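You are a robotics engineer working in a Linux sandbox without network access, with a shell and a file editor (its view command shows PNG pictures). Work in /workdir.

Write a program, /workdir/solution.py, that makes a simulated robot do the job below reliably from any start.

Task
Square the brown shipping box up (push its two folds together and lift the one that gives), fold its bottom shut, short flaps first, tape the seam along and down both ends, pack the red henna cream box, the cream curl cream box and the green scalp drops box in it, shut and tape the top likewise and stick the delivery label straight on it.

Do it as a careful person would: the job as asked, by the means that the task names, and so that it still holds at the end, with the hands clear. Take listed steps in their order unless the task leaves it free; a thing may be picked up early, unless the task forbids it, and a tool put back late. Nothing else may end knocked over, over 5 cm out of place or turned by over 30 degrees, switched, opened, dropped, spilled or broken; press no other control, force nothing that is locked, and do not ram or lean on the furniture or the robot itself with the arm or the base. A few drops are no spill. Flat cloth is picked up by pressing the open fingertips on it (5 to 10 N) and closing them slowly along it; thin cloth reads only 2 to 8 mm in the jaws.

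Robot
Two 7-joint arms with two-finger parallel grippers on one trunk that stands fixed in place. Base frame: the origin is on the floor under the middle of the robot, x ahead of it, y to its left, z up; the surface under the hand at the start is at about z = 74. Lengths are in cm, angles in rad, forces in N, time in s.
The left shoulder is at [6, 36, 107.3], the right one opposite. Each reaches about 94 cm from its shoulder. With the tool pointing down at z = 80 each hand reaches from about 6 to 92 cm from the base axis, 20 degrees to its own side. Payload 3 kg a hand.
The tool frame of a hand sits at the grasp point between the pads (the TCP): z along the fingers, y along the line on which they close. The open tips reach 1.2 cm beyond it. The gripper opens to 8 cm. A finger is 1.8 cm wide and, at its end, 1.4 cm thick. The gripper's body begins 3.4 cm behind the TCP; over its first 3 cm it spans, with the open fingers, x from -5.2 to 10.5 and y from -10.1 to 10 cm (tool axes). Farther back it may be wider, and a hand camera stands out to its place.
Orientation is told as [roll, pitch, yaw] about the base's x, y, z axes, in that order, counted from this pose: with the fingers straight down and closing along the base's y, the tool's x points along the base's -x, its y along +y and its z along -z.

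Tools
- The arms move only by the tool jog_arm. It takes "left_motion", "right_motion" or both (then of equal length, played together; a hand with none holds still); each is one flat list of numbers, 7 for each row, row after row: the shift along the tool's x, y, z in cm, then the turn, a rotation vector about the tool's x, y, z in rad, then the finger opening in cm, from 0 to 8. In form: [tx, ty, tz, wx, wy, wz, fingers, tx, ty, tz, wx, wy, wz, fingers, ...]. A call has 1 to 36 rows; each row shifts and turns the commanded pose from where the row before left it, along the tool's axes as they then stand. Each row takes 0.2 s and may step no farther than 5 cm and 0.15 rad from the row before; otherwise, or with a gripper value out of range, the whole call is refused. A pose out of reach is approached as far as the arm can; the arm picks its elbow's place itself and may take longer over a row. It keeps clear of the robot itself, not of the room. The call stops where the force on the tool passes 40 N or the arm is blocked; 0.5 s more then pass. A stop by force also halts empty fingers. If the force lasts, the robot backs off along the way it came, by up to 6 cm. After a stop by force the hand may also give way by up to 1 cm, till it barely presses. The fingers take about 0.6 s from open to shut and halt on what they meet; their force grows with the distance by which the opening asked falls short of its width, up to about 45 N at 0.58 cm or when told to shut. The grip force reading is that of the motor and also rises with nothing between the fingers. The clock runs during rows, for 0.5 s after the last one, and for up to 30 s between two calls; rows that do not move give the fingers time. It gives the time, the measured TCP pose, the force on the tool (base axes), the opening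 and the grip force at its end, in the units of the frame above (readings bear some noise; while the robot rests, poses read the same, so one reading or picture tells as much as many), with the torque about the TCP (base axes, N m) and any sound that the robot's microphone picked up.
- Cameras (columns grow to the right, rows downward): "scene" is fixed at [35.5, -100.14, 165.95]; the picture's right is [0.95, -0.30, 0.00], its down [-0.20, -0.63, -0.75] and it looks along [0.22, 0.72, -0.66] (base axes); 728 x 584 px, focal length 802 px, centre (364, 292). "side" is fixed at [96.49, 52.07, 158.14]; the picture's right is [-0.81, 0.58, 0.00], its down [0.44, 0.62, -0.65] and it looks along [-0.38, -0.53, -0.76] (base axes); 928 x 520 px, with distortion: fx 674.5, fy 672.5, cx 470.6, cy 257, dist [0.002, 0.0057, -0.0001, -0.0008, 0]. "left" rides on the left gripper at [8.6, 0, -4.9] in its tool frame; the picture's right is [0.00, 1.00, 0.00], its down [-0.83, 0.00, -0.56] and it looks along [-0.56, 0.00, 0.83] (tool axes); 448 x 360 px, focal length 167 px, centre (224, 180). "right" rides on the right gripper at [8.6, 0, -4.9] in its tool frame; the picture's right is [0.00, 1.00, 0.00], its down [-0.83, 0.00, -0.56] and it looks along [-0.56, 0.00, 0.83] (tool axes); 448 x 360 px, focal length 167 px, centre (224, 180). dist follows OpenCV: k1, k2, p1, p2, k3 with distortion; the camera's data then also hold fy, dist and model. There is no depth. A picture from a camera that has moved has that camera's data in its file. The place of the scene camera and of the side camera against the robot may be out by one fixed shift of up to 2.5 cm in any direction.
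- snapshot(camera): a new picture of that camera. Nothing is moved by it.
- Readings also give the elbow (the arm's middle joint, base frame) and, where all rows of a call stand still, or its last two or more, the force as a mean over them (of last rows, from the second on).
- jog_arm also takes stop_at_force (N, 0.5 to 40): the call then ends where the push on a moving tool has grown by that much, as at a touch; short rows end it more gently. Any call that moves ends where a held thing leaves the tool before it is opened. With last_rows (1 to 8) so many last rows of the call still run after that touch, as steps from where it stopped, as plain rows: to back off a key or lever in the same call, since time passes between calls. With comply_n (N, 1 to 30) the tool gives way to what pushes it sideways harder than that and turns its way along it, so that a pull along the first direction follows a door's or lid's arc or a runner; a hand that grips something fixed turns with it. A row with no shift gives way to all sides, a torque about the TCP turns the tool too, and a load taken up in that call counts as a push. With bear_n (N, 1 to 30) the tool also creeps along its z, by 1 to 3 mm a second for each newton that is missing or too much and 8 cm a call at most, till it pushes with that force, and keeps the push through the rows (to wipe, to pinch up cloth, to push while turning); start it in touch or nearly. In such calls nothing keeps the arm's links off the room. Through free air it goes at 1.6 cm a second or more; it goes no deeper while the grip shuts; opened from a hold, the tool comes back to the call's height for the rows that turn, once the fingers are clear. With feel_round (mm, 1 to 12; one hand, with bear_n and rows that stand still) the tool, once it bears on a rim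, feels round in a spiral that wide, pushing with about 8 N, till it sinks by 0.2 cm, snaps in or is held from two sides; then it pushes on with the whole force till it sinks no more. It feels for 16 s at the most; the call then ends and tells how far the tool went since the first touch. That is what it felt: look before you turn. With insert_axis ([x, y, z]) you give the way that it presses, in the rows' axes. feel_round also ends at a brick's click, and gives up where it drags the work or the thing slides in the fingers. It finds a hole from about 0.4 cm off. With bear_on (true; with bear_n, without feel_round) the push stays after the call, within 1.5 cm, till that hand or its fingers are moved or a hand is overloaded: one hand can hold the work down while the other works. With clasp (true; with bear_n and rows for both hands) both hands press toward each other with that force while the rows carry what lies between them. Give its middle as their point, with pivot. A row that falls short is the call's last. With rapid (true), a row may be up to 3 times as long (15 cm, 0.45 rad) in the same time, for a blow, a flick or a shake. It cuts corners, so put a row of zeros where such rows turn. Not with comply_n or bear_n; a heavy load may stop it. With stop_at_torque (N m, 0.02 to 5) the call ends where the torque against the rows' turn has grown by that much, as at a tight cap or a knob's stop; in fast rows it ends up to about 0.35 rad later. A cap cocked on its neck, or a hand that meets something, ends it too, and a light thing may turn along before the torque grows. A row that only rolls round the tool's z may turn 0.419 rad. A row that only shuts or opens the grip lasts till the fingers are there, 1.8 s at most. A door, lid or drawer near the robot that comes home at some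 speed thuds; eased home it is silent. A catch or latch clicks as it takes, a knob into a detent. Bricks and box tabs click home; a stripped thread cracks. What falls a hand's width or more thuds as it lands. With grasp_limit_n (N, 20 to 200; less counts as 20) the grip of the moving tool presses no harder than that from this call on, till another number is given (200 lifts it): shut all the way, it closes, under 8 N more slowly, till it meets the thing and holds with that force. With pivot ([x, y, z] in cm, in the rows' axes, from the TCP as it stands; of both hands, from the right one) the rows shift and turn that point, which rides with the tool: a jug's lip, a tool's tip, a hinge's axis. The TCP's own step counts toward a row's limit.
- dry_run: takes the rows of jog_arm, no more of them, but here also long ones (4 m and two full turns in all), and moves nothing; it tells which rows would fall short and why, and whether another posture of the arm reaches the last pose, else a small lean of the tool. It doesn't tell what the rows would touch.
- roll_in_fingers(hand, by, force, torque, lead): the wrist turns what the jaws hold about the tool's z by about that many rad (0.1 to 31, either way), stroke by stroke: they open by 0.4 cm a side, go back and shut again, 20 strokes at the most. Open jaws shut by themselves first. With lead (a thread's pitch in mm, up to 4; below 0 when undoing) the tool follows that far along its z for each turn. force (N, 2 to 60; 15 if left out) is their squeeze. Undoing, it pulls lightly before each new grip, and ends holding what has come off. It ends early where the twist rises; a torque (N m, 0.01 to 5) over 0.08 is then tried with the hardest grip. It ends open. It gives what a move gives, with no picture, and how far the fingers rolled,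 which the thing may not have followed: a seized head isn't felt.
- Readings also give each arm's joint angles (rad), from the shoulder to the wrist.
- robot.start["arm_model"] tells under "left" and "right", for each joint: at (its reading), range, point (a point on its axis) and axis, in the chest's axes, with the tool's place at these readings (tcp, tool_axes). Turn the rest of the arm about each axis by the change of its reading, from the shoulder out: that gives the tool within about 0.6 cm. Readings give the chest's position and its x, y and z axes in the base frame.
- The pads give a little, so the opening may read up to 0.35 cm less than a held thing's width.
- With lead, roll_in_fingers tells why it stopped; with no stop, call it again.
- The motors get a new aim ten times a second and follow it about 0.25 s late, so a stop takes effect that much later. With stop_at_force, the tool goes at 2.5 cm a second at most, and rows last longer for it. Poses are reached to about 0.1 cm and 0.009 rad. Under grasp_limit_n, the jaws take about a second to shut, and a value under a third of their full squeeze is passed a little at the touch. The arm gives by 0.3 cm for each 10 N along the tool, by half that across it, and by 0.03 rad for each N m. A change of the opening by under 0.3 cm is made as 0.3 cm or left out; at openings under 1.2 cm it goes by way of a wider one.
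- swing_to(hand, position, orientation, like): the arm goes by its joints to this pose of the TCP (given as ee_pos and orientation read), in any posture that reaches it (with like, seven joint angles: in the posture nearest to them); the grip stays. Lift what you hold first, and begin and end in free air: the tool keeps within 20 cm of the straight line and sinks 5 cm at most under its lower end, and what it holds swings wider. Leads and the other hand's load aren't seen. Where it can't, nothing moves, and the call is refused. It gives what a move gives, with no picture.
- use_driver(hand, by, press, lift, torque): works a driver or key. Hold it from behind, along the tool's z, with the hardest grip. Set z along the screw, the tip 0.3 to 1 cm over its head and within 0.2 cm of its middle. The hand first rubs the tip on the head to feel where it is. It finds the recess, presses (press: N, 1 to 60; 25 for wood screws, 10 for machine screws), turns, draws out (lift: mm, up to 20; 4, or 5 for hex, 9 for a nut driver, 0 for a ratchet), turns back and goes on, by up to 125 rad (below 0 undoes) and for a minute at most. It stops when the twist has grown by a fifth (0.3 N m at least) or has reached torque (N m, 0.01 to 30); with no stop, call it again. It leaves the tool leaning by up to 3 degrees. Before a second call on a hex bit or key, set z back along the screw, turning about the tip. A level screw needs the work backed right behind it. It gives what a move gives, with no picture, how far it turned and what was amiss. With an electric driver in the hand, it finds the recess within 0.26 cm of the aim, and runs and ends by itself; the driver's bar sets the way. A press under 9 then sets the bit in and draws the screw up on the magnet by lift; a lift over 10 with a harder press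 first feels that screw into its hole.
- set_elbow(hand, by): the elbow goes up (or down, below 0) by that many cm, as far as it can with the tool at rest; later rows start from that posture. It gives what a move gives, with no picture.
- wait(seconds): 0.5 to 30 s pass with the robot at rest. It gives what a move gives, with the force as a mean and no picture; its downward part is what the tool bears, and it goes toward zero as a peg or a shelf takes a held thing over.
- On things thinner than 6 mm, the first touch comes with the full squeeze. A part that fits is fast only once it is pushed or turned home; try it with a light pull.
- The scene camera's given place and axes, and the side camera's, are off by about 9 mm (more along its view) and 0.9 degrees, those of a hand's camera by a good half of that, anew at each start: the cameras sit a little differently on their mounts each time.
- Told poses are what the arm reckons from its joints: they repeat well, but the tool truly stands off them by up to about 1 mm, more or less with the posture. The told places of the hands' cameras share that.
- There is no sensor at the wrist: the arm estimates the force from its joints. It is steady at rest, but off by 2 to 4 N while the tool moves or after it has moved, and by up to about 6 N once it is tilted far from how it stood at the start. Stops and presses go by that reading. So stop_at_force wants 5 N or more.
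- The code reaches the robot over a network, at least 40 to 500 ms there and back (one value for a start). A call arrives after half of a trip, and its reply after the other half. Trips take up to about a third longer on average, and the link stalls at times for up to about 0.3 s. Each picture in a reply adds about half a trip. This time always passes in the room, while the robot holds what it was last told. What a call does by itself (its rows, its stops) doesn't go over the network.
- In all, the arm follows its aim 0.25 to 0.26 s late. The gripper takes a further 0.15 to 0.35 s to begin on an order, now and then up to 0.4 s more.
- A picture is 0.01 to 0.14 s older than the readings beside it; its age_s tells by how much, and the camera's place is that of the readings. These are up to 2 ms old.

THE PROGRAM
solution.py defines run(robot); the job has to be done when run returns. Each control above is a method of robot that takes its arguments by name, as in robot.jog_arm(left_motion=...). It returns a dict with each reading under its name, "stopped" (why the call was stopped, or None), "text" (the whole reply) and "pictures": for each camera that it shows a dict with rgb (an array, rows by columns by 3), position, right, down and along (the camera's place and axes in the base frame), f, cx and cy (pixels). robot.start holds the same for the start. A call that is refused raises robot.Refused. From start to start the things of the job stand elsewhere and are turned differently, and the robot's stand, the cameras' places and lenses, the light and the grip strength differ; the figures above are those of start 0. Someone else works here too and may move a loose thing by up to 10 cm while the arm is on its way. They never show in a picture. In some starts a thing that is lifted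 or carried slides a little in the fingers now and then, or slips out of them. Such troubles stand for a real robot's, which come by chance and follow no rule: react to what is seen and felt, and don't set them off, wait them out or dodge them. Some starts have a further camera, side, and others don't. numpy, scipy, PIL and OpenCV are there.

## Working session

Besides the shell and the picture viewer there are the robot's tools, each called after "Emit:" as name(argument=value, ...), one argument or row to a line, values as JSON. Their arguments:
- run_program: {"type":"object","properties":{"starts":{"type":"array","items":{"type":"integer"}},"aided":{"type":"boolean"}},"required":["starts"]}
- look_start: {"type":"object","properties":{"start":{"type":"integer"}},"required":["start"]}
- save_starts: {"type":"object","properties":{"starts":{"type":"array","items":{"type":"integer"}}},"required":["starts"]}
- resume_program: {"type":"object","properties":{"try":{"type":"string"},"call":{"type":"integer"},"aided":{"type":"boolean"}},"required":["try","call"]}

Start 0 reads:
t: 0.0
left_ee_pos: [57.35, 27.11, 101.36]
left_orientation: [0.0, 0.0, 0.0]
left_force: [0.0, 0.0, 0.0]
left_ft_torque: [0.0, 0.0, 0.0]
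left_finger_gap: 8.0
left_grip_force: 0.0
left_joint angles: [0.119, -0.012, 0.052, 2.241, 0.002, 0.913, 0.169]
left_elbow: [13.81, 34.62, 139.02]
right_ee_pos: [61.4, -28.26, 103.91]
right_orientation: [0.0, 0.0, 0.0]
right_force: [0.0, 0.0, 0.0]
right_ft_torque: [0.0, 0.0, 0.0]
right_finger_gap: 8.0
right_grip_force: 0.0
right_joint angles: [0.101, 0.066, 0.038, 2.07, -0.003, 1.005, 0.141]
right_elbow: [16.3, -34.6, 138.29]
chest position: [-0.0, 0.01, 107.31]
chest axes: [[1.0, 0.0, 0.0], [0.0, 1.0, 0.0], [0.0, 0.0, 1.0]]
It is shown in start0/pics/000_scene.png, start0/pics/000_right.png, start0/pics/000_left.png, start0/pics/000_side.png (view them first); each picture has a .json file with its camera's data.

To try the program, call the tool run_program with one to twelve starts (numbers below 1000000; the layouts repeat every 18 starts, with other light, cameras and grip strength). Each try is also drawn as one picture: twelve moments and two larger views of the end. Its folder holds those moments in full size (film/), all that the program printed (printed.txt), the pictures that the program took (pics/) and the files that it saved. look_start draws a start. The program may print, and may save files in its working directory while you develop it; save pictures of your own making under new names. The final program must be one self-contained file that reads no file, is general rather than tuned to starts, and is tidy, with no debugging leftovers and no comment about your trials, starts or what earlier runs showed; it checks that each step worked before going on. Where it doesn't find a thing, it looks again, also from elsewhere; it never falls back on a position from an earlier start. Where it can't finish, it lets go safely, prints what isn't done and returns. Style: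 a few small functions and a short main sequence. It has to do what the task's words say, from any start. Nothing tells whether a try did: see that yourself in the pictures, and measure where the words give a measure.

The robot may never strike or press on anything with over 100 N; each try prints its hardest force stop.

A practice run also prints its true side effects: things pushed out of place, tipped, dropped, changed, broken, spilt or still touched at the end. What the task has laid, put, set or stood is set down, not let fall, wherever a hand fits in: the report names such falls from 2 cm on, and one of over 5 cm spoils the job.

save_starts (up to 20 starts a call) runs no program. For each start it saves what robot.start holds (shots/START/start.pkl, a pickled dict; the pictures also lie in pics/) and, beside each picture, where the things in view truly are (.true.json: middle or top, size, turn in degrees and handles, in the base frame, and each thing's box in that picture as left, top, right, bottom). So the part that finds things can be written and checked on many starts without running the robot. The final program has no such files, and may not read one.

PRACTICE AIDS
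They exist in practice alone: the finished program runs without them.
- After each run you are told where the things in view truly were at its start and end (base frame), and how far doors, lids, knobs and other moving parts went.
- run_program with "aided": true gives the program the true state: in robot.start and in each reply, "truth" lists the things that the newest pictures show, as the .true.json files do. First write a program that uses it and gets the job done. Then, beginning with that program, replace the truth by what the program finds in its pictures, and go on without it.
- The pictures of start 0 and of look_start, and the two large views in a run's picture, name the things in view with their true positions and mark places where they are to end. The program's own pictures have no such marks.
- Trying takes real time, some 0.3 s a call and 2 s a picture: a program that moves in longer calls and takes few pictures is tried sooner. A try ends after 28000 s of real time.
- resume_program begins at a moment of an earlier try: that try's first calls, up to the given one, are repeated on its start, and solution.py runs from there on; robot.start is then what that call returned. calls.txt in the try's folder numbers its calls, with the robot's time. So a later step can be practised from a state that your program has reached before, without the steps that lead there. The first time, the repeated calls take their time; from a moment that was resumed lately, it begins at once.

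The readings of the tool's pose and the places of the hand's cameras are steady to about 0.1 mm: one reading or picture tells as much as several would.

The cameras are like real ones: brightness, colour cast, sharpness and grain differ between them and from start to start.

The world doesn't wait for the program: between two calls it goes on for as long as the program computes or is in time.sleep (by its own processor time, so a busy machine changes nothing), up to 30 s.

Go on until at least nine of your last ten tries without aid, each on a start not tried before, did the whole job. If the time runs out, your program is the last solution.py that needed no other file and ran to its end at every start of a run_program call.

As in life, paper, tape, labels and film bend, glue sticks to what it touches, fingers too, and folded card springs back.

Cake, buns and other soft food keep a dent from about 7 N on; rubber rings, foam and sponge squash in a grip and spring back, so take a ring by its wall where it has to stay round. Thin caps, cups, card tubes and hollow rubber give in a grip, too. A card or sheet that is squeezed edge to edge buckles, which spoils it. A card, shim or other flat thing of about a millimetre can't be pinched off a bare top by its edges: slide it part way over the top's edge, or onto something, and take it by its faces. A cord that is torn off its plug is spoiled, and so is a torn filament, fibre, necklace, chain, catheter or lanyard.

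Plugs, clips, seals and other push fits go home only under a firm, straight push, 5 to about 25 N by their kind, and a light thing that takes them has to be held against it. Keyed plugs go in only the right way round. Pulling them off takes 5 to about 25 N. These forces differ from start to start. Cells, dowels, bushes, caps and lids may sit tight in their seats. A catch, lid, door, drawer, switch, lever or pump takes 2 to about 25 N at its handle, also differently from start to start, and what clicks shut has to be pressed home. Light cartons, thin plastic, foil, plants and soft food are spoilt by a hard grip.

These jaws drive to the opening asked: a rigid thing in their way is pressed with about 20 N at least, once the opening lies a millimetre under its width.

```bash
cd /workdir; ls -laR . | head -60; for f in start0/pics/*.json; do echo $f; cat $f; echo; done; nproc; free -g; python3 -V
```

```text
.:
total 16
drwxr-xr-x  4 agent agent 4096 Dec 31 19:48 .
drwxr-xr-x 22 root  root  4096 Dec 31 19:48 ..
drwxr-xr-x  2 agent agent 4096 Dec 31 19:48 pics
drwxr-xr-x  3 agent agent 4096 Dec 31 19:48 start0

./pics:
total 8
drwxr-xr-x 2 agent agent 4096 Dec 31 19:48 .
drwxr-xr-x 4 agent agent 4096 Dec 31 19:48 ..

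./start0:
total 12
drwxr-xr-x 3 agent agent 4096 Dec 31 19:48 .
drwxr-xr-x 4 agent agent 4096 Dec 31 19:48 ..
drwxr-xr-x 2 agent agent 4096 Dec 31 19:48 pics

./start0/pics:
total 1552
drwxr-xr-x 2 agent agent   4096 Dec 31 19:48 .
drwxr-xr-x 3 agent agent   4096 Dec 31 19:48 ..
-rw-r--r-- 1 agent agent    191 Jan  1  1970 000_left.json
-rw-r--r-- 1 agent agent 219845 Jan  1  1970 000_left.png
-rw-r--r-- 1 agent agent    195 Jan  1  1970 000_right.json
-rw-r--r-- 1 agent agent 243429 Jan  1  1970 000_right.png
-rw-r--r-- 1 agent agent    195 Jan  1  1970 000_scene.json
-rw-r--r-- 1 agent agent 503031 Jan  1  1970 000_scene.png
-rw-r--r-- 1 agent agent    274 Jan  1  1970 000_side.json
-rw-r--r-- 1 agent agent 590692 Jan  1  1970 000_side.png
start0/pics/000_left.json
{"position": [48.76, 27.19, 106.28], "right": [-0.0014, 1.0, -0.0009], "down": [0.8265, 0.0017, 0.5629], "along": [0.5629, 0.0, -0.8265], "f": 167.0, "cx": 224.0, "cy": 180.0, "age_s": 0.044}
start0/pics/000_right.json
{"position": [52.73, -28.27, 108.95], "right": [-0.0029, 1.0, -0.0008], "down": [0.8271, 0.0028, 0.5621], "along": [0.5621, 0.0009, -0.8271], "f": 167.0, "cx": 224.0, "cy": 180.0, "age_s": 0.035}
start0/pics/000_scene.json
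{"position": [35.5, -100.14, 165.95], "right": [0.9545, -0.2984, 0.0], "down": [-0.1966, -0.629, -0.7521], "along": [0.2244, 0.7179, -0.659], "f": 802.3, "cx": 364.0, "cy": 292.0, "age_s": 0.115}
start0/pics/000_side.json
{"position": [96.49, 52.07, 158.14], "right": [-0.8129, 0.5825, 0.0], "down": [0.4443, 0.6201, -0.6466], "along": [-0.3766, -0.5256, -0.7628], "f": 674.5, "cx": 470.6, "cy": 257.0, "fy": 672.5, "dist": [0.002, 0.0057, -0.0001, -0.0008, 0], "model": "radial", "age_s": 0.111}
2
               total        used        free      shared  buff/cache   available
Mem:               3           0           3           0           0           3
Swap:              0           0           0
Python 3.13.15
```

View /workdir/start0/pics/000_scene.png

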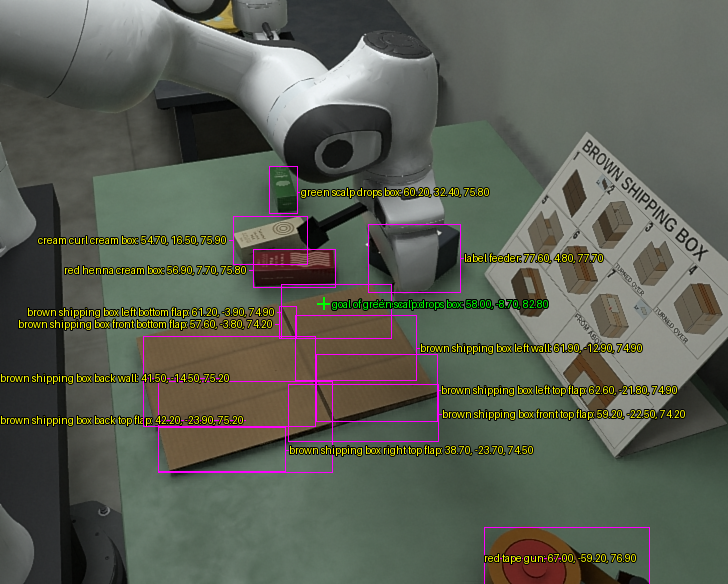

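View /workdir/start0/pics/000_side.png

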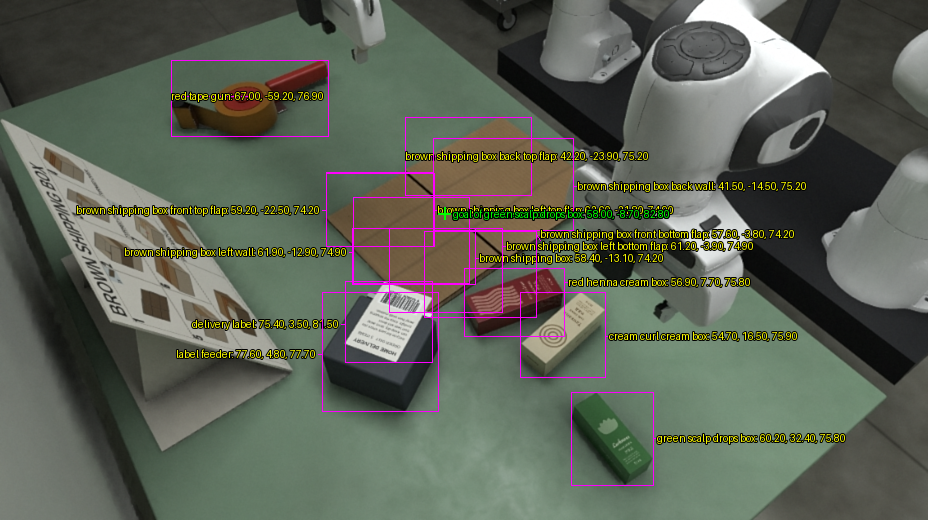

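View /workdir/start0/pics/000_left.png

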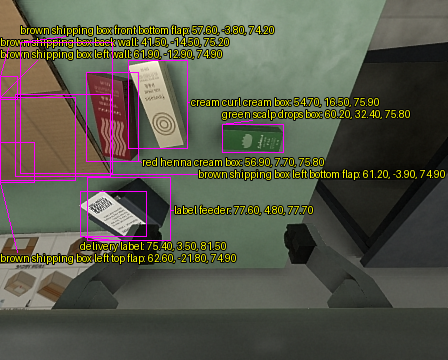

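View /workdir/start0/pics/000_right.png

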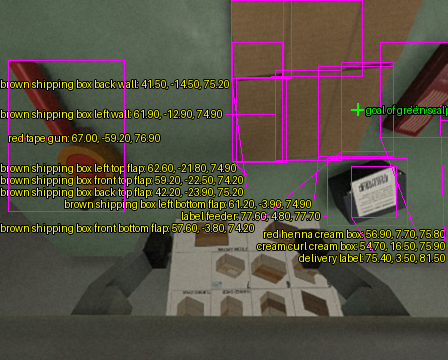

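Emit:
save_starts(
  starts=[0,1,2,3,4,5,6,7,8,9,10,11,12,13,14,15,16,17],
)

```text
shots/0: start.pkl, pics/000_scene.true.json, pics/000_right.true.json, pics/000_left.true.json, pics/000_side.true.json
shots/1: start.pkl, pics/000_scene.true.json, pics/000_right.true.json, pics/000_left.true.json, pics/000_side.true.json
shots/2: start.pkl, pics/000_scene.true.json, pics/000_right.true.json, pics/000_left.true.json, pics/000_side.true.json
shots/3: start.pkl, pics/000_scene.true.json, pics/000_right.true.json, pics/000_left.true.json, pics/000_side.true.json
shots/4: start.pkl, pics/000_scene.true.json, pics/000_right.true.json, pics/000_left.true.json, pics/000_side.true.json
shots/5: start.pkl, pics/000_scene.true.json, pics/000_right.true.json, pics/000_left.true.json, pics/000_side.true.json
shots/6: start.pkl, pics/000_scene.true.json, pics/000_right.true.json, pics/000_left.true.json, pics/000_side.true.json
shots/7: start.pkl, pics/000_scene.true.json, pics/000_right.true.json, pics/000_left.true.json, pics/000_side.true.json
shots/8: start.pkl, pics/000_scene.true.json, pics/000_right.true.json, pics/000_left.true.json, pics/000_side.true.json
shots/9: start.pkl, pics/000_scene.true.json, pics/000_right.true.json, pics/000_left.true.json, pics/000_side.true.json
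shots/10: start.pkl, pics/000_scene.true.json, pics/000_right.true.json, pics/000_left.true.json, pics/000_side.true.json
shots/11: start.pkl, pics/000_scene.true.json, pics/000_right.true.json, pics/000_left.true.json, pics/000_side.true.json
shots/12: start.pkl, pics/000_scene.true.json, pics/000_right.true.json, pics/000_left.true.json, pics/000_side.true.json
shots/13: start.pkl, pics/000_scene.true.json, pics/000_right.true.json, pics/000_left.true.json, pics/000_side.true.json
shots/14: start.pkl, pics/000_scene.true.json, pics/000_right.true.json, pics/000_left.true.json, pics/000_side.true.json
shots/15: start.pkl, pics/000_scene.true.json, pics/000_right.true.json, pics/000_left.true.json, pics/000_side.true.json
shots/16: start.pkl, pics/000_scene.true.json, pics/000_right.true.json, pics/000_left.true.json, pics/000_side.true.json
shots/17: start.pkl, pics/000_scene.true.json, pics/000_right.true.json, pics/000_left.true.json, pics/000_side.true.json
```

```bash
cd /workdir; ls shots/0 shots/0/pics; cat shots/0/pics/000_side.true.json; echo; python3 -c "
import pickle
d=pickle.load(open('shots/0/start.pkl','rb'))
for k,v in d.items():
    if k=='pictures':
        for c,p in v.items(): print(c,{a:(b if a!='rgb' else b.shape) for a,b in p.items()})
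    else: print(k,':',v)
"; pip list 2>/dev/null
```

```text
shots/0:
pics
start.pkl

shots/0/pics:
000_left.json
000_left.png
000_left.true.json
000_right.json
000_right.png
000_right.true.json
000_scene.json
000_scene.png
000_scene.true.json
000_side.json
000_side.png
000_side.true.json
{"time_s": 0.0, "things": [{"name": "brown shipping box", "centre": [58.4, -13.1, 74.2], "size": [24.0, 10.1, 0.4], "yaw": -175.0, "tilt": 0, "foot_top_z": [74.0, 74.3], "box": [352, 228, 475, 284]}, {"name": "red henna cream box", "centre": [56.9, 7.7, 75.8], "size": [5.2, 14.0, 3.6], "yaw": -102.0, "tilt": 0, "foot_top_z": [74.0, 77.6], "box": [464, 268, 564, 336]}, {"name": "brown shipping box inside", "top": [58.0, -8.7, 82.8], "size": [22.8, 15.8], "yaw": -175.0}, {"name": "cream curl cream box", "centre": [54.7, 16.5, 75.9], "size": [4.6, 13.0, 3.8], "yaw": -81.0, "tilt": 0, "foot_top_z": [74.0, 77.8], "box": [520, 292, 605, 377]}, {"name": "green scalp drops box", "centre": [60.2, 32.4, 75.8], "size": [3.8, 11.0, 3.6], "yaw": 177.0, "tilt": 0, "foot_top_z": [74.0, 77.6], "box": [571, 392, 653, 485]}, {"name": "delivery label", "centre": [75.4, 3.5, 81.5], "size": [7.6, 11.4, 0.0], "yaw": -58.0, "tilt": 0, "foot_top_z": [81.4, 81.6], "box": [345, 281, 432, 362]}, {"name": "brown shipping box left top flap", "centre": [62.6, -21.8, 74.9], "handles": [[62.9, -25.3, 74.9]], "moves": "turns", "axis": [1.0, 0.08, -0.03], "pivot": [62.3, -17.5, 74.9], "now": 0.0, "shut_open": [90.0, 0.0], "box": [326, 172, 433, 246]}, {"name": "brown shipping box front top flap", "centre": [59.2, -22.5, 74.2], "handles": [[59.4, -26.0, 74.2]], "moves": "turns", "axis": [-1.0, -0.08, 0.0], "pivot": [58.8, -18.2, 74.2], "now": 0.0, "shut_open": [90.0, 0.0], "box": [326, 173, 434, 246]}, {"name": "brown shipping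 box left wall", "centre": [61.9, -12.9, 74.9], "moves": "turns", "axis": [-0.08, 1.0, 0.0], "pivot": [53.4, -13.5, 75.0], "now": 2.0, "shut_open": [90.0, 0.0], "box": [353, 197, 469, 283]}, {"name": "brown shipping box back top flap", "centre": [42.2, -23.9, 75.2], "handles": [[42.5, -27.3, 75.2]], "moves": "turns", "axis": [1.0, 0.08, 0.0], "pivot": [41.9, -19.6, 75.2], "now": 0.0, "shut_open": [90.0, 0.0], "box": [405, 117, 531, 195]}, {"name": "brown shipping box right top flap", "centre": [38.7, -23.7, 74.5], "handles": [[39.0, -27.2, 74.5]], "moves": "turns", "axis": [-1.0, -0.08, 0.03], "pivot": [38.3, -19.4, 74.5], "now": -0.0, "shut_open": [90.0, 0.0]}, {"name": "brown shipping box back wall", "centre": [41.5, -14.5, 75.2], "moves": "turns", "axis": [-0.08, 1.0, 0.0], "pivot": [29.5, -15.5, 75.0], "now": 178.0, "shut_open": [90.0, 0.0], "box": [433, 138, 573, 230]}, {"name": "brown shipping box left bottom flap", "centre": [61.2, -3.9, 74.9], "handles": [[58.2, -0.6, 75.0]], "moves": "turns", "axis": [-1.0, -0.08, 0.03], "pivot": [61.5, -8.2, 74.9], "now": 0.0, "shut_open": [90.0, 0.0], "box": [389, 228, 502, 312]}, {"name": "label feeder", "centre": [77.6, 4.8, 77.7], "size": [12.0, 11.8, 7.5], "yaw": -58.0, "tilt": 0, "foot_top_z": [74.0, 81.5], "box": [322, 292, 438, 411]}, {"name": "brown shipping box front bottom flap", "centre": [57.6, -3.8, 74.2], "handles": [[61.3, 0.0, 74.2]], "moves": "turns", "axis": [1.0, 0.08, 0.0], "pivot": [58.0, -8.1, 74.2], "now": 0.0, "shut_open": [90.0, 0.0], "box": [424, 231, 536, 317]}, {"name": "red tape gun", "centre": [67.0, -59.2, 76.9], "size": [30.7, 12.5, 5.8], "yaw": 2.0, "tilt": 0, "foot_top_z": [74.0, 79.8], "handles": [[57.7, -61.2, 76.9]], "box": [171, 60, 328, 136]}]}
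stopped : None
text : t: 0.0
left_ee_pos: [57.35, 27.11, 101.36]
left_orientation: [0.0, 0.0, 0.0]
left_force: [0.0, 0.0, 0.0]
left_ft_torque: [0.0, 0.0, 0.0]
left_finger_gap: 8.0
left_grip_force: 0.0
left_joint angles: [0.119, -0.012, 0.052, 2.241, 0.002, 0.913, 0.169]
left_elbow: [13.81, 34.62, 139.02]
right_ee_pos: [61.4, -28.26, 103.91]
right_orientation: [0.0, 0.0, 0.0]
right_force: [0.0, 0.0, 0.0]
right_ft_torque: [0.0, 0.0, 0.0]
right_finger_gap: 8.0
right_grip_force: 0.0
right_joint angles: [0.101, 0.066, 0.038, 2.07, -0.003, 1.005, 0.141]
right_elbow: [16.3, -34.6, 138.29]
chest position: [-0.0, 0.01, 107.31]
chest axes: [[1.0, 0.0, 0.0], [0.0, 1.0, 0.0], [0.0, 0.0, 1.0]]
t : 0.0
left_ee_pos : [57.35, 27.11, 101.36]
left_orientation : [0.0, 0.0, 0.0]
left_force : [0.0, 0.0, 0.0]
left_ft_torque : [0.0, 0.0, 0.0]
left_finger_gap : 8.0
left_grip_force : 0.0
left_joint angles : [0.119, -0.012, 0.052, 2.241, 0.002, 0.913, 0.169]
left_elbow : [13.81, 34.62, 139.02]
right_ee_pos : [61.4, -28.26, 103.91]
right_orientation : [0.0, 0.0, 0.0]
right_force : [0.0, 0.0, 0.0]
right_ft_torque : [0.0, 0.0, 0.0]
right_finger_gap : 8.0
right_grip_force : 0.0
right_joint angles : [0.101, 0.066, 0.038, 2.07, -0.003, 1.005, 0.141]
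right_elbow : [16.3, -34.6, 138.29]
chest position : [-0.0, 0.01, 107.31]
chest axes : [[1.0, 0.0, 0.0], [0.0, 1.0, 0.0], [0.0, 0.0, 1.0]]
scene {'position': array([  35.5 , -100.14,  165.95]), 'right': array([ 0.9545, -0.2984,  0.    ]), 'down': array([-0.1966, -0.629 , -0.7521]), 'along': array([ 0.2244,  0.7179, -0.659 ]), 'f': 802.3, 'cx': 364.0, 'cy': 292.0, 'age_s': 0.115, 'rgb': (584, 728, 3)}
right {'position': array([ 52.73, -28.27, 108.95]), 'right': array([-2.9e-03,  1.0e+00, -8.0e-04]), 'down': array([0.8271, 0.0028, 0.5621]), 'along': array([ 0.5621,  0.0009, -0.8271]), 'f': 167.0, 'cx': 224.0, 'cy': 180.0, 'age_s': 0.035, 'rgb': (360, 448, 3)}
left {'position': array([ 48.76,  27.19, 106.28]), 'right': array([-1.4e-03,  1.0e+00, -9.0e-04]), 'down': array([0.8265, 0.0017, 0.5629]), 'along': array([ 0.5629,  0.    , -0.8265]), 'f': 167.0, 'cx': 224.0, 'cy': 180.0, 'age_s': 0.044, 'rgb': (360, 448, 3)}
side {'position': array([ 96.49,  52.07, 158.14]), 'right': array([-0.8129,  0.5825,  0.    ]), 'down': array([ 0.4443,  0.6201, -0.6466]), 'along': array([-0.3766, -0.5256, -0.7628]), 'f': 674.5, 'cx': 470.6, 'cy': 257.0, 'fy': 672.5, 'dist': array([ 0.002 ,  0.0057, -0.0001, -0.0008,  0.    ]), 'model': 'radial', 'age_s': 0.111, 'rgb': (520, 928, 3)}
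arm_model : {'left': {'at': [0.11921, -0.01204, 0.05184, 2.24048, 0.0014, 0.91281, 0.16982], 'range': [[-2.86234, 2.86234], [-1.72788, 1.72788], [-2.86234, 2.86234], [0.10472, 3.03687], [-2.86234, 2.86234], [-0.57596, 3.12414], [-3.64774, 2.07694]], 'point': [[6.0, 36.0, 0.0], [6.0, 36.0, 0.0], [5.62, 36.04, 31.6], [13.75, 34.64, 31.7], [48.67, 28.61, 14.75], [48.67, 28.61, 14.75], [57.34, 27.12, 4.05]], 'axis': [[0.0, 0.0, -1.0], [0.119, 0.9929, 0.0], [0.0119, -0.0014, -0.9999], [0.1703, 0.9854, 0.0006], [-0.7799, 0.1344, 0.6113], [0.1695, 0.9855, -0.0005], [-0.0002, 0.0006, 1.0]], 'slides': [False, False, False, False, False, False, False], 'tcp': [57.35, 27.11, -5.95], 'tool_axes': [[-1.0, 0.0004, -0.0002], [0.0004, 1.0, -0.0006], [0.0002, -0.0006, -1.0]]}, 'right': {'at': [0.10071, 0.06702, 0.03875, 2.07031, -0.00349, 1.00496, 0.14067], 'range': [[-2.86234, 2.86234], [-1.72788, 1.72788], [-2.86234, 2.86234], [0.10472, 3.03687], [-2.86234, 2.86234], [-0.57596, 3.12414], [-3.64774, 2.07694]], 'point': [[6.0, -36.0, 0.0], [6.0, -36.0, 0.0], [8.11, -35.79, 31.53], [16.26, -34.64, 30.98], [52.72, -29.49, 17.33], [52.72, -29.49, 17.33], [61.43, -28.26, 6.62]], 'axis': [[0.0, 0.0, 1.0], [-0.1005, 0.9949, 0.0], [0.0666, 0.0067, 0.9978], [-0.1389, 0.9903, 0.0026], [0.8354, 0.1186, -0.5367], [-0.1408, 0.99, -0.0004], [-0.0007, -0.0005, -1.0]], 'slides': [False, False, False, False, False, False, False], 'tcp': [61.42, -28.26, -3.38], 'tool_axes': [[-1.0, -0.0007, 0.0007], [-0.0007, 1.0, -0.0005], [-0.0007, -0.0005, -1.0]]}}
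```

```bash
cd /workdir; python3 -c "
import numpy, scipy, cv2, PIL; print(numpy.__version__, scipy.__version__, cv2.__version__, PIL.__version__)
try:
    import matplotlib; print('mpl')
except Exception as e: print(e)
"
mkdir -p v; cat > util.py <<'EOF'
import pickle, json, glob, numpy as np, cv2
from PIL import Image
def load(s):
    return pickle.load(open(f'/workdir/shots/{s}/start.pkl','rb'))
def truth(s):
    T={}
    for f in glob.glob(f'/workdir/shots/{s}/pics/*.true.json'):
        for t in json.load(open(f))['things']: T[t['name']]=t
    return T
def save(name,img,scale=1):
    img=np.asarray(img)
    if scale!=1: img=cv2.resize(img,None,fx=scale,fy=scale,interpolation=cv2.INTER_CUBIC)
    Image.fromarray(img).save(f'/workdir/v/{name}.png')
def grid(imgs,cols,size=None):
    if size is None: size=(imgs[0].shape[1],imgs[0].shape[0])
    imgs=[cv2.resize(i,size,interpolation=cv2.INTER_AREA) if (i.shape[1],i.shape[0])!=size else i for i in imgs]
    while len(imgs)%cols: imgs.append(np.zeros_like(imgs[0]))
    return np.vstack([np.hstack(imgs[i:i+cols]) for i in range(0,len(imgs),cols)])
EOF
python3 -c "
from util import *
for s in range(18):
    d=load(s);T=truth(s)
    print(s,list(d['pictures']),d['left_ee_pos'],d['right_ee_pos'],d['chest position'], d['pictures']['scene']['position'])
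    for n in ['brown shipping box','brown shipping box inside','red henna cream box','cream curl cream box','green scalp drops box','delivery label','label feeder','red tape gun']:
        t=T.get(n)
        if t: print('    ',n,t.get('centre',t.get('top')),t['size'],t['yaw'],t.get('handles',''))
    print('    ',[n for n in T if 'shipping' not in n and n not in ['red henna cream box','cream curl cream box','green scalp drops box','delivery label','label feeder','red tape gun']])
d=load(0)
save('a',d['pictures']['scene']['rgb'][120:470,470:728],4)
"
```

```text
2.3.5 1.16.1 4.12.0 12.3.0
No module named 'matplotlib'
0 ['scene', 'right', 'left', 'side'] [57.35, 27.11, 101.36] [61.4, -28.26, 103.91] [-0.0, 0.01, 107.31] [  35.5  -100.14  165.95]
     brown shipping box [58.4, -13.1, 74.2] [24.0, 10.1, 0.4] -175.0 
     brown shipping box inside [58.0, -8.7, 82.8] [22.8, 15.8] -175.0 
     red henna cream box [56.9, 7.7, 75.8] [5.2, 14.0, 3.6] -102.0 
     cream curl cream box [54.7, 16.5, 75.9] [4.6, 13.0, 3.8] -81.0 
     green scalp drops box [60.2, 32.4, 75.8] [3.8, 11.0, 3.6] 177.0 
     delivery label [75.4, 3.5, 81.5] [7.6, 11.4, 0.0] -58.0 
     label feeder [77.6, 4.8, 77.7] [12.0, 11.8, 7.5] -58.0 
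     red tape gun [67.0, -59.2, 76.9] [30.7, 12.5, 5.8] 2.0 [[57.7, -61.2, 76.9]]
     []
1 ['scene', 'right', 'left', 'side'] [65.08, 24.85, 107.17] [62.92, -29.65, 107.48] [-0.01, -0.01, 107.3] [ 18.27  56.14 142.9 ]
     brown shipping box [69.0, -17.9, 74.2] [24.0, 10.1, 0.4] -93.0 
     brown shipping box inside [64.6, -17.7, 82.8] [22.8, 15.8] -93.0 
     red henna cream box [62.5, 2.3, 75.8] [5.2, 14.0, 3.6] 80.0 
     cream curl cream box [41.1, -1.3, 75.9] [4.6, 13.0, 3.8] 84.0 
     green scalp drops box [51.5, 15.9, 75.8] [3.8, 11.0, 3.6] -81.0 
     delivery label [81.5, 8.8, 81.5] [7.6, 11.4, 0.0] -119.0 
     []
2 ['scene', 'right', 'left', 'side'] [51.59, 22.58, 106.6] [64.33, -19.29, 98.13] [0.01, 0.0, 107.31] [ 12.26 -69.24 137.16]
     brown shipping box [70.6, -16.3, 74.2] [24.0, 10.1, 0.4] -79.0 
     brown shipping box inside [66.2, -17.2, 82.8] [22.8, 15.8] -79.0 
     red henna cream box [55.9, 2.2, 75.8] [5.2, 14.0, 3.6] -84.0 
     cream curl cream box [44.5, 21.7, 75.9] [4.6, 13.0, 3.8] -123.0 
     green scalp drops box [70.7, 22.1, 75.8] [3.8, 11.0, 3.6] 92.0 
     delivery label [80.2, 10.6, 81.5] [7.6, 11.4, 0.0] -77.0 
     []
3 ['scene', 'right', 'left', 'side'] [52.63, 21.35, 103.7] [62.89, -22.55, 103.22] [0.0, -0.0, 107.31] [ 28.32 -77.61 137.64]
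     brown shipping box inside [61.9, -10.3, 82.8] [22.8, 15.8] -169.0 
     red henna cream box [58.5, 1.8, 75.8] [5.2, 14.0, 3.6] -82.0 
     cream curl cream box [47.7, 14.0, 75.9] [4.6, 13.0, 3.8] 38.0 
     green scalp drops box [67.9, 13.2, 75.8] [3.8, 11.0, 3.6] 25.0 
     delivery label [77.9, 1.1, 81.5] [7.6, 11.4, 0.0] -84.0 
     []
4 ['scene', 'right', 'left', 'side'] [61.67, 15.09, 97.91] [55.82, -27.6, 103.39] [-0.02, 0.01, 107.3] [   7.98 -107.74  155.16]
     brown shipping box [52.5, -19.5, 74.2] [24.0, 10.1, 0.4] -83.0 
     brown shipping box inside [48.1, -20.1, 82.8] [22.8, 15.8] -83.0 
     red henna cream box [68.3, -2.9, 75.8] [5.2, 14.0, 3.6] -109.0 
     cream curl cream box [67.8, 8.6, 75.9] [4.6, 13.0, 3.8] -68.0 
     green scalp drops box [67.1, 22.6, 75.8] [3.8, 11.0, 3.6] -128.0 
     delivery label [82.6, -3.8, 81.5] [7.6, 11.4, 0.0] -72.0 
     []
5 ['scene', 'right', 'left', 'side'] [49.87, 21.3, 102.8] [51.88, -17.2, 100.15] [0.0, 0.0, 107.3] [ 57.53 -79.58 139.59]
     brown shipping box [61.1, -17.3, 74.2] [24.0, 10.1, 0.4] -90.0 
     brown shipping box inside [56.6, -17.3, 82.8] [22.8, 15.8] -90.0 
     red henna cream box [50.0, 9.5, 75.8] [5.2, 14.0, 3.6] 6.0 
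     cream curl cream box [69.6, 15.2, 75.9] [4.6, 13.0, 3.8] 118.0 
     green scalp drops box [64.3, 30.7, 75.8] [3.8, 11.0, 3.6] 115.0 
     delivery label [85.9, 1.9, 81.5] [7.6, 11.4, 0.0] -88.0 
     []
6 ['scene', 'right', 'left', 'side'] [60.71, 12.8, 108.55] [52.49, -31.03, 99.75] [0.02, -0.01, 107.29] [ 32.25 -80.43 134.63]
     brown shipping box inside [73.9, -28.3, 82.8] [22.8, 15.8] 165.0 
     red henna cream box [67.5, -5.2, 75.8] [5.2, 14.0, 3.6] -112.0 
     cream curl cream box [52.9, 6.6, 75.9] [4.6, 13.0, 3.8] 174.0 
     green scalp drops box [58.5, 23.1, 75.8] [3.8, 11.0, 3.6] 142.0 
     delivery label [80.2, 2.8, 81.5] [7.6, 11.4, 0.0] -93.0 
     []
7 ['scene', 'right', 'left', 'side'] [53.73, 23.88, 101.28] [64.55, -16.65, 106.71] [-0.0, 0.0, 107.3] [ 21.38 -64.62 138.41]
     brown shipping box [58.0, -11.7, 74.2] [24.0, 10.1, 0.4] -120.0 
     brown shipping box inside [54.2, -9.5, 82.8] [22.8, 15.8] -120.0 
     red henna cream box [53.9, 8.2, 75.8] [5.2, 14.0, 3.6] 96.0 
     cream curl cream box [59.2, 17.8, 75.9] [4.6, 13.0, 3.8] -92.0 
     green scalp drops box [68.5, 31.5, 75.8] [3.8, 11.0, 3.6] 96.0 
     delivery label [73.6, 16.7, 81.5] [7.6, 11.4, 0.0] -66.0 
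     label feeder [75.9, 17.8, 77.7] [12.0, 11.8, 7.5] -66.0 
     []
8 ['scene', 'right', 'left', 'side'] [62.66, 16.4, 105.73] [50.54, -35.85, 102.2] [0.02, 0.0, 107.31] [ 48.62 -69.69 161.16]
     brown shipping box inside [60.0, -21.6, 82.8] [22.8, 15.8] -142.0 
     red henna cream box [77.5, 14.9, 75.8] [5.2, 14.0, 3.6] -92.0 
     cream curl cream box [63.4, -0.3, 75.9] [4.6, 13.0, 3.8] -105.0 
     green scalp drops box [59.2, 12.4, 75.8] [3.8, 11.0, 3.6] 29.0 
     delivery label [89.0, -1.5, 81.5] [7.6, 11.4, 0.0] -66.0 
     []
9 ['scene', 'right', 'left', 'side'] [62.75, 30.11, 99.13] [54.95, -16.03, 105.01] [-0.0, -0.01, 107.3] [ 46.09 -75.4  145.38]
     brown shipping box [71.3, -13.0, 74.2] [24.0, 10.1, 0.4] -119.0 
     brown shipping box inside [67.4, -10.9, 82.8] [22.8, 15.8] -119.0 
     red henna cream box [57.2, 6.6, 75.8] [5.2, 14.0, 3.6] 89.0 
     cream curl cream box [58.1, 18.9, 75.9] [4.6, 13.0, 3.8] -94.0 
     green scalp drops box [55.3, 30.1, 75.8] [3.8, 11.0, 3.6] -72.0 
     delivery label [78.4, 14.7, 81.5] [7.6, 11.4, 0.0] -72.0 
     label feeder [80.8, 15.5, 77.7] [12.0, 11.8, 7.5] -72.0 
     []
10 ['scene', 'right', 'left', 'side'] [56.66, 23.83, 97.99] [52.83, -21.41, 97.85] [0.0, -0.02, 107.32] [ 94.4  -58.89 155.08]
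     brown shipping box [57.6, -13.2, 74.2] [24.0, 10.1, 0.4] -75.0 
     brown shipping box inside [53.3, -14.4, 82.8] [22.8, 15.8] -75.0 
     red henna cream box [57.1, 4.3, 75.8] [5.2, 14.0, 3.6] -89.0 
     cream curl cream box [52.4, 17.6, 75.9] [4.6, 13.0, 3.8] 50.0 
     green scalp drops box [67.0, 35.8, 75.8] [3.8, 11.0, 3.6] 93.0 
     delivery label [76.6, 8.7, 81.5] [7.6, 11.4, 0.0] -55.0 
     []
11 ['scene', 'right', 'left', 'side'] [59.74, 18.62, 104.09] [59.48, -24.69, 108.54] [-0.01, 0.0, 107.3] [ 28.83 -61.91 154.77]
     brown shipping box [53.9, -17.8, 74.2] [24.0, 10.1, 0.4] -80.0 
     brown shipping box inside [49.5, -18.6, 82.8] [22.8, 15.8] -80.0 
     red henna cream box [54.9, 1.4, 75.8] [5.2, 14.0, 3.6] -98.0 
     cream curl cream box [54.3, 10.4, 75.9] [4.6, 13.0, 3.8] -87.0 
     green scalp drops box [60.0, 20.0, 75.8] [3.8, 11.0, 3.6] -96.0 
     delivery label [74.9, 15.3, 81.5] [7.6, 11.4, 0.0] -121.0 
     label feeder [77.2, 14.0, 77.7] [12.0, 11.8, 7.5] -121.0 
     []
12 ['scene', 'right', 'left', 'side'] [45.36, 26.99, 108.23] [50.33, -15.61, 106.79] [0.02, 0.02, 107.29] [ 60.68  49.81 154.98]
     brown shipping box [54.1, -9.5, 74.2] [24.0, 10.1, 0.4] -71.0 
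     brown shipping box inside [49.9, -10.9, 82.8] [22.8, 15.8] -71.0 
     red henna cream box [65.4, 13.2, 75.8] [5.2, 14.0, 3.6] -95.0 
     cream curl cream box [37.2, 13.4, 75.9] [4.6, 13.0, 3.8] -18.0 
     green scalp drops box [67.4, 26.5, 75.8] [3.8, 11.0, 3.6] 94.0 
     delivery label [79.1, 12.4, 81.5] [7.6, 11.4, 0.0] -90.0 
     []
13 ['scene', 'right', 'left', 'side'] [64.55, 19.64, 107.65] [50.81, -24.99, 97.95] [0.01, 0.0, 107.29] [ 47.51 -75.67 145.61]
     brown shipping box [59.2, -21.8, 74.2] [24.0, 10.1, 0.4] -1.0 
     brown shipping box inside [59.1, -26.3, 82.8] [22.8, 15.8] -1.0 
     red henna cream box [48.0, 1.5, 75.8] [5.2, 14.0, 3.6] 91.0 
     cream curl cream box [72.3, 10.1, 75.9] [4.6, 13.0, 3.8] -93.0 
     green scalp drops box [49.9, 19.4, 75.8] [3.8, 11.0, 3.6] -23.0 
     delivery label [68.7, -0.5, 81.5] [7.6, 11.4, 0.0] -88.0 
     label feeder [71.3, -0.4, 77.7] [12.0, 11.8, 7.5] -88.0 
     []
14 ['scene', 'right', 'left', 'side'] [49.93, 12.24, 103.85] [48.74, -37.91, 100.15] [0.0, 0.0, 107.3] [  2.99 -83.47 136.43]
     brown shipping box [61.5, -28.6, 74.2] [24.0, 10.1, 0.4] -104.0 
     brown shipping box inside [57.2, -27.5, 82.8] [22.8, 15.8] -104.0 
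     red henna cream box [65.0, -9.7, 75.8] [5.2, 14.0, 3.6] 92.0 
     cream curl cream box [46.5, -3.3, 75.9] [4.6, 13.0, 3.8] 152.0 
     green scalp drops box [47.0, 15.0, 75.8] [3.8, 11.0, 3.6] 117.0 
     delivery label [68.4, 7.3, 81.5] [7.6, 11.4, 0.0] -80.0 
     label feeder [70.9, 7.7, 77.7] [12.0, 11.8, 7.5] -80.0 
     []
15 ['scene', 'right', 'left', 'side'] [59.02, 16.86, 101.45] [47.01, -29.45, 107.63] [0.01, -0.0, 107.31] [ 35.16 -85.08 142.66]
     brown shipping box [63.2, -19.5, 74.2] [24.0, 10.1, 0.4] -98.0 
     brown shipping box inside [58.8, -18.9, 82.8] [22.8, 15.8] -98.0 
     red henna cream box [52.0, -0.8, 75.8] [5.2, 14.0, 3.6] -88.0 
     cream curl cream box [67.0, 8.4, 75.9] [4.6, 13.0, 3.8] 34.0 
     green scalp drops box [47.3, 20.4, 75.8] [3.8, 11.0, 3.6] 57.0 
     delivery label [79.7, -2.0, 81.5] [7.6, 11.4, 0.0] -87.0 
     label feeder [82.3, -1.9, 77.7] [12.0, 11.8, 7.5] -87.0 
     []
16 ['scene', 'right', 'left', 'side'] [56.92, 13.43, 107.71] [51.9, -29.68, 101.94] [-0.0, 0.01, 107.29] [ 67.33  38.57 147.03]
     brown shipping box [67.2, -32.0, 74.2] [24.0, 10.1, 0.4] -72.0 
     brown shipping box inside [63.0, -33.4, 82.8] [22.8, 15.8] -72.0 
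     red henna cream box [61.1, -10.7, 75.8] [5.2, 14.0, 3.6] -95.0 
     cream curl cream box [57.1, 3.3, 75.9] [4.6, 13.0, 3.8] -81.0 
     green scalp drops box [77.8, 7.4, 75.8] [3.8, 11.0, 3.6] -11.0 
     delivery label [86.2, -8.3, 81.5] [7.6, 11.4, 0.0] -78.0 
     []
17 ['scene', 'right', 'left', 'side'] [60.46, 20.73, 101.93] [63.59, -26.49, 106.13] [-0.03, 0.0, 107.3] [ 13.36 -64.71 148.68]
     brown shipping box [51.9, -19.2, 74.2] [24.0, 10.1, 0.4] -79.0 
     brown shipping box inside [47.5, -20.0, 82.8] [22.8, 15.8] -79.0 
     red henna cream box [60.0, 1.6, 75.8] [5.2, 14.0, 3.6] -78.0 
     cream curl cream box [61.8, 16.0, 75.9] [4.6, 13.0, 3.8] -104.0 
     green scalp drops box [55.6, 29.2, 75.8] [3.8, 11.0, 3.6] -158.0 
     delivery label [79.0, 4.9, 81.5] [7.6, 11.4, 0.0] -64.0 
     label feeder [81.4, 6.0, 77.7] [12.0, 11.8, 7.5] -64.0 
     []
```

View /workdir/v/a.png

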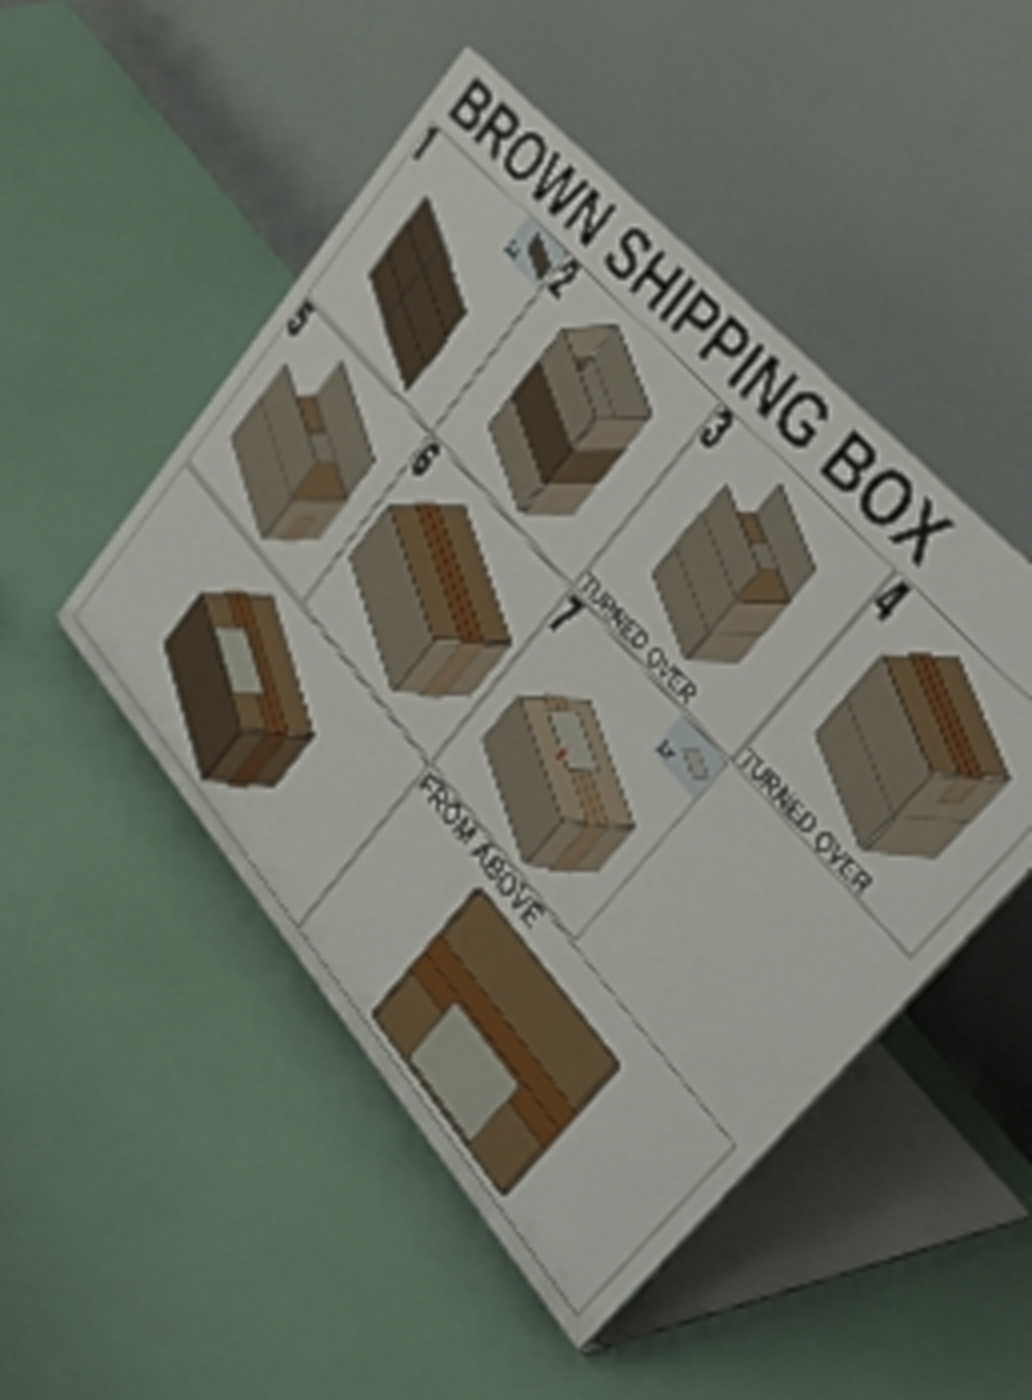

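```bash
cd /workdir; python3 -c "
from util import *
save('a',grid([load(s)['pictures']['scene']['rgb'] for s in range(0,9)],3,(600,480)))
save('b',grid([load(s)['pictures']['scene']['rgb'] for s in range(9,18)],3,(600,480)))
for s in range(18):
    d=load(s); print(s,[(c,p['rgb'].shape,p['f']) for c,p in d['pictures'].items()], d['pictures']['side']['position'])
"
```

```text
0 [('scene', (584, 728, 3), 802.3), ('right', (360, 448, 3), 167.0), ('left', (360, 448, 3), 167.0), ('side', (520, 928, 3), 674.5)] [ 96.49  52.07 158.14]
1 [('scene', (584, 728, 3), 802.3), ('right', (360, 448, 3), 167.0), ('left', (360, 448, 3), 167.0), ('side', (520, 928, 3), 699.6)] [-15.1  -90.84 162.77]
2 [('scene', (584, 728, 3), 701.6), ('right', (360, 448, 3), 167.0), ('left', (360, 448, 3), 167.0), ('side', (520, 928, 3), 699.6)] [ -28.26 -119.25  175.65]
3 [('scene', (584, 728, 3), 665.3), ('right', (360, 448, 3), 167.0), ('left', (360, 448, 3), 167.0), ('side', (520, 928, 3), 699.6)] [   1.45 -134.91  177.86]
4 [('scene', (584, 728, 3), 802.3), ('right', (360, 448, 3), 167.0), ('left', (360, 448, 3), 167.0), ('side', (520, 928, 3), 699.6)] [ -28.38 -176.27  200.75]
5 [('scene', (584, 728, 3), 570.1), ('right', (360, 448, 3), 167.0), ('left', (360, 448, 3), 167.0), ('side', (520, 928, 3), 699.6)] [   2.96 -129.63  180.74]
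6 [('scene', (584, 728, 3), 626.3), ('right', (360, 448, 3), 167.0), ('left', (360, 448, 3), 167.0), ('side', (520, 928, 3), 699.6)] [ 12.34 122.77 171.38]
7 [('scene', (584, 728, 3), 648.3), ('right', (360, 448, 3), 167.0), ('left', (360, 448, 3), 167.0), ('side', (520, 928, 3), 699.6)] [ 25.76 129.79 172.22]
8 [('scene', (584, 728, 3), 575.2), ('right', (360, 448, 3), 167.0), ('left', (360, 448, 3), 167.0), ('side', (520, 928, 3), 699.6)] [  35.44 -114.74  219.62]
9 [('scene', (584, 728, 3), 700.6), ('right', (360, 448, 3), 167.0), ('left', (360, 448, 3), 167.0), ('side', (520, 928, 3), 699.6)] [ -44.59 -159.44  197.36]
10 [('scene', (584, 728, 3), 520.7), ('right', (360, 448, 3), 167.0), ('left', (360, 448, 3), 167.0), ('side', (520, 928, 3), 699.6)] [  7.01 -78.4  179.23]
11 [('scene', (584, 728, 3), 662.9), ('right', (360, 448, 3), 167.0), ('left', (360, 448, 3), 167.0), ('side', (520, 928, 3), 699.6)] [ -11.69 -128.49  177.35]
12 [('scene', (584, 728, 3), 695.8), ('right', (360, 448, 3), 167.0), ('left', (360, 448, 3), 167.0), ('side', (520, 928, 3), 477.1)] [ 53.24 -64.27 147.53]
13 [('scene', (584, 728, 3), 619.3), ('right', (360, 448, 3), 167.0), ('left', (360, 448, 3), 167.0), ('side', (520, 928, 3), 699.6)] [ -28.41 -152.63  221.65]
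14 [('scene', (584, 728, 3), 621.2), ('right', (360, 448, 3), 167.0), ('left', (360, 448, 3), 167.0), ('side', (520, 928, 3), 699.6)] [ -97.6  -210.81  225.25]
15 [('scene', (584, 728, 3), 619.9), ('right', (360, 448, 3), 167.0), ('left', (360, 448, 3), 167.0), ('side', (520, 928, 3), 699.6)] [ -31.   -124.64  179.15]
16 [('scene', (584, 728, 3), 646.2), ('right', (360, 448, 3), 167.0), ('left', (360, 448, 3), 167.0), ('side', (520, 928, 3), 566.8)] [ 42.92 -83.48 147.28]
17 [('scene', (584, 728, 3), 758.4), ('right', (360, 448, 3), 167.0), ('left', (360, 448, 3), 167.0), ('side', (520, 928, 3), 695.7)] [ 91.63  35.5  166.17]
```

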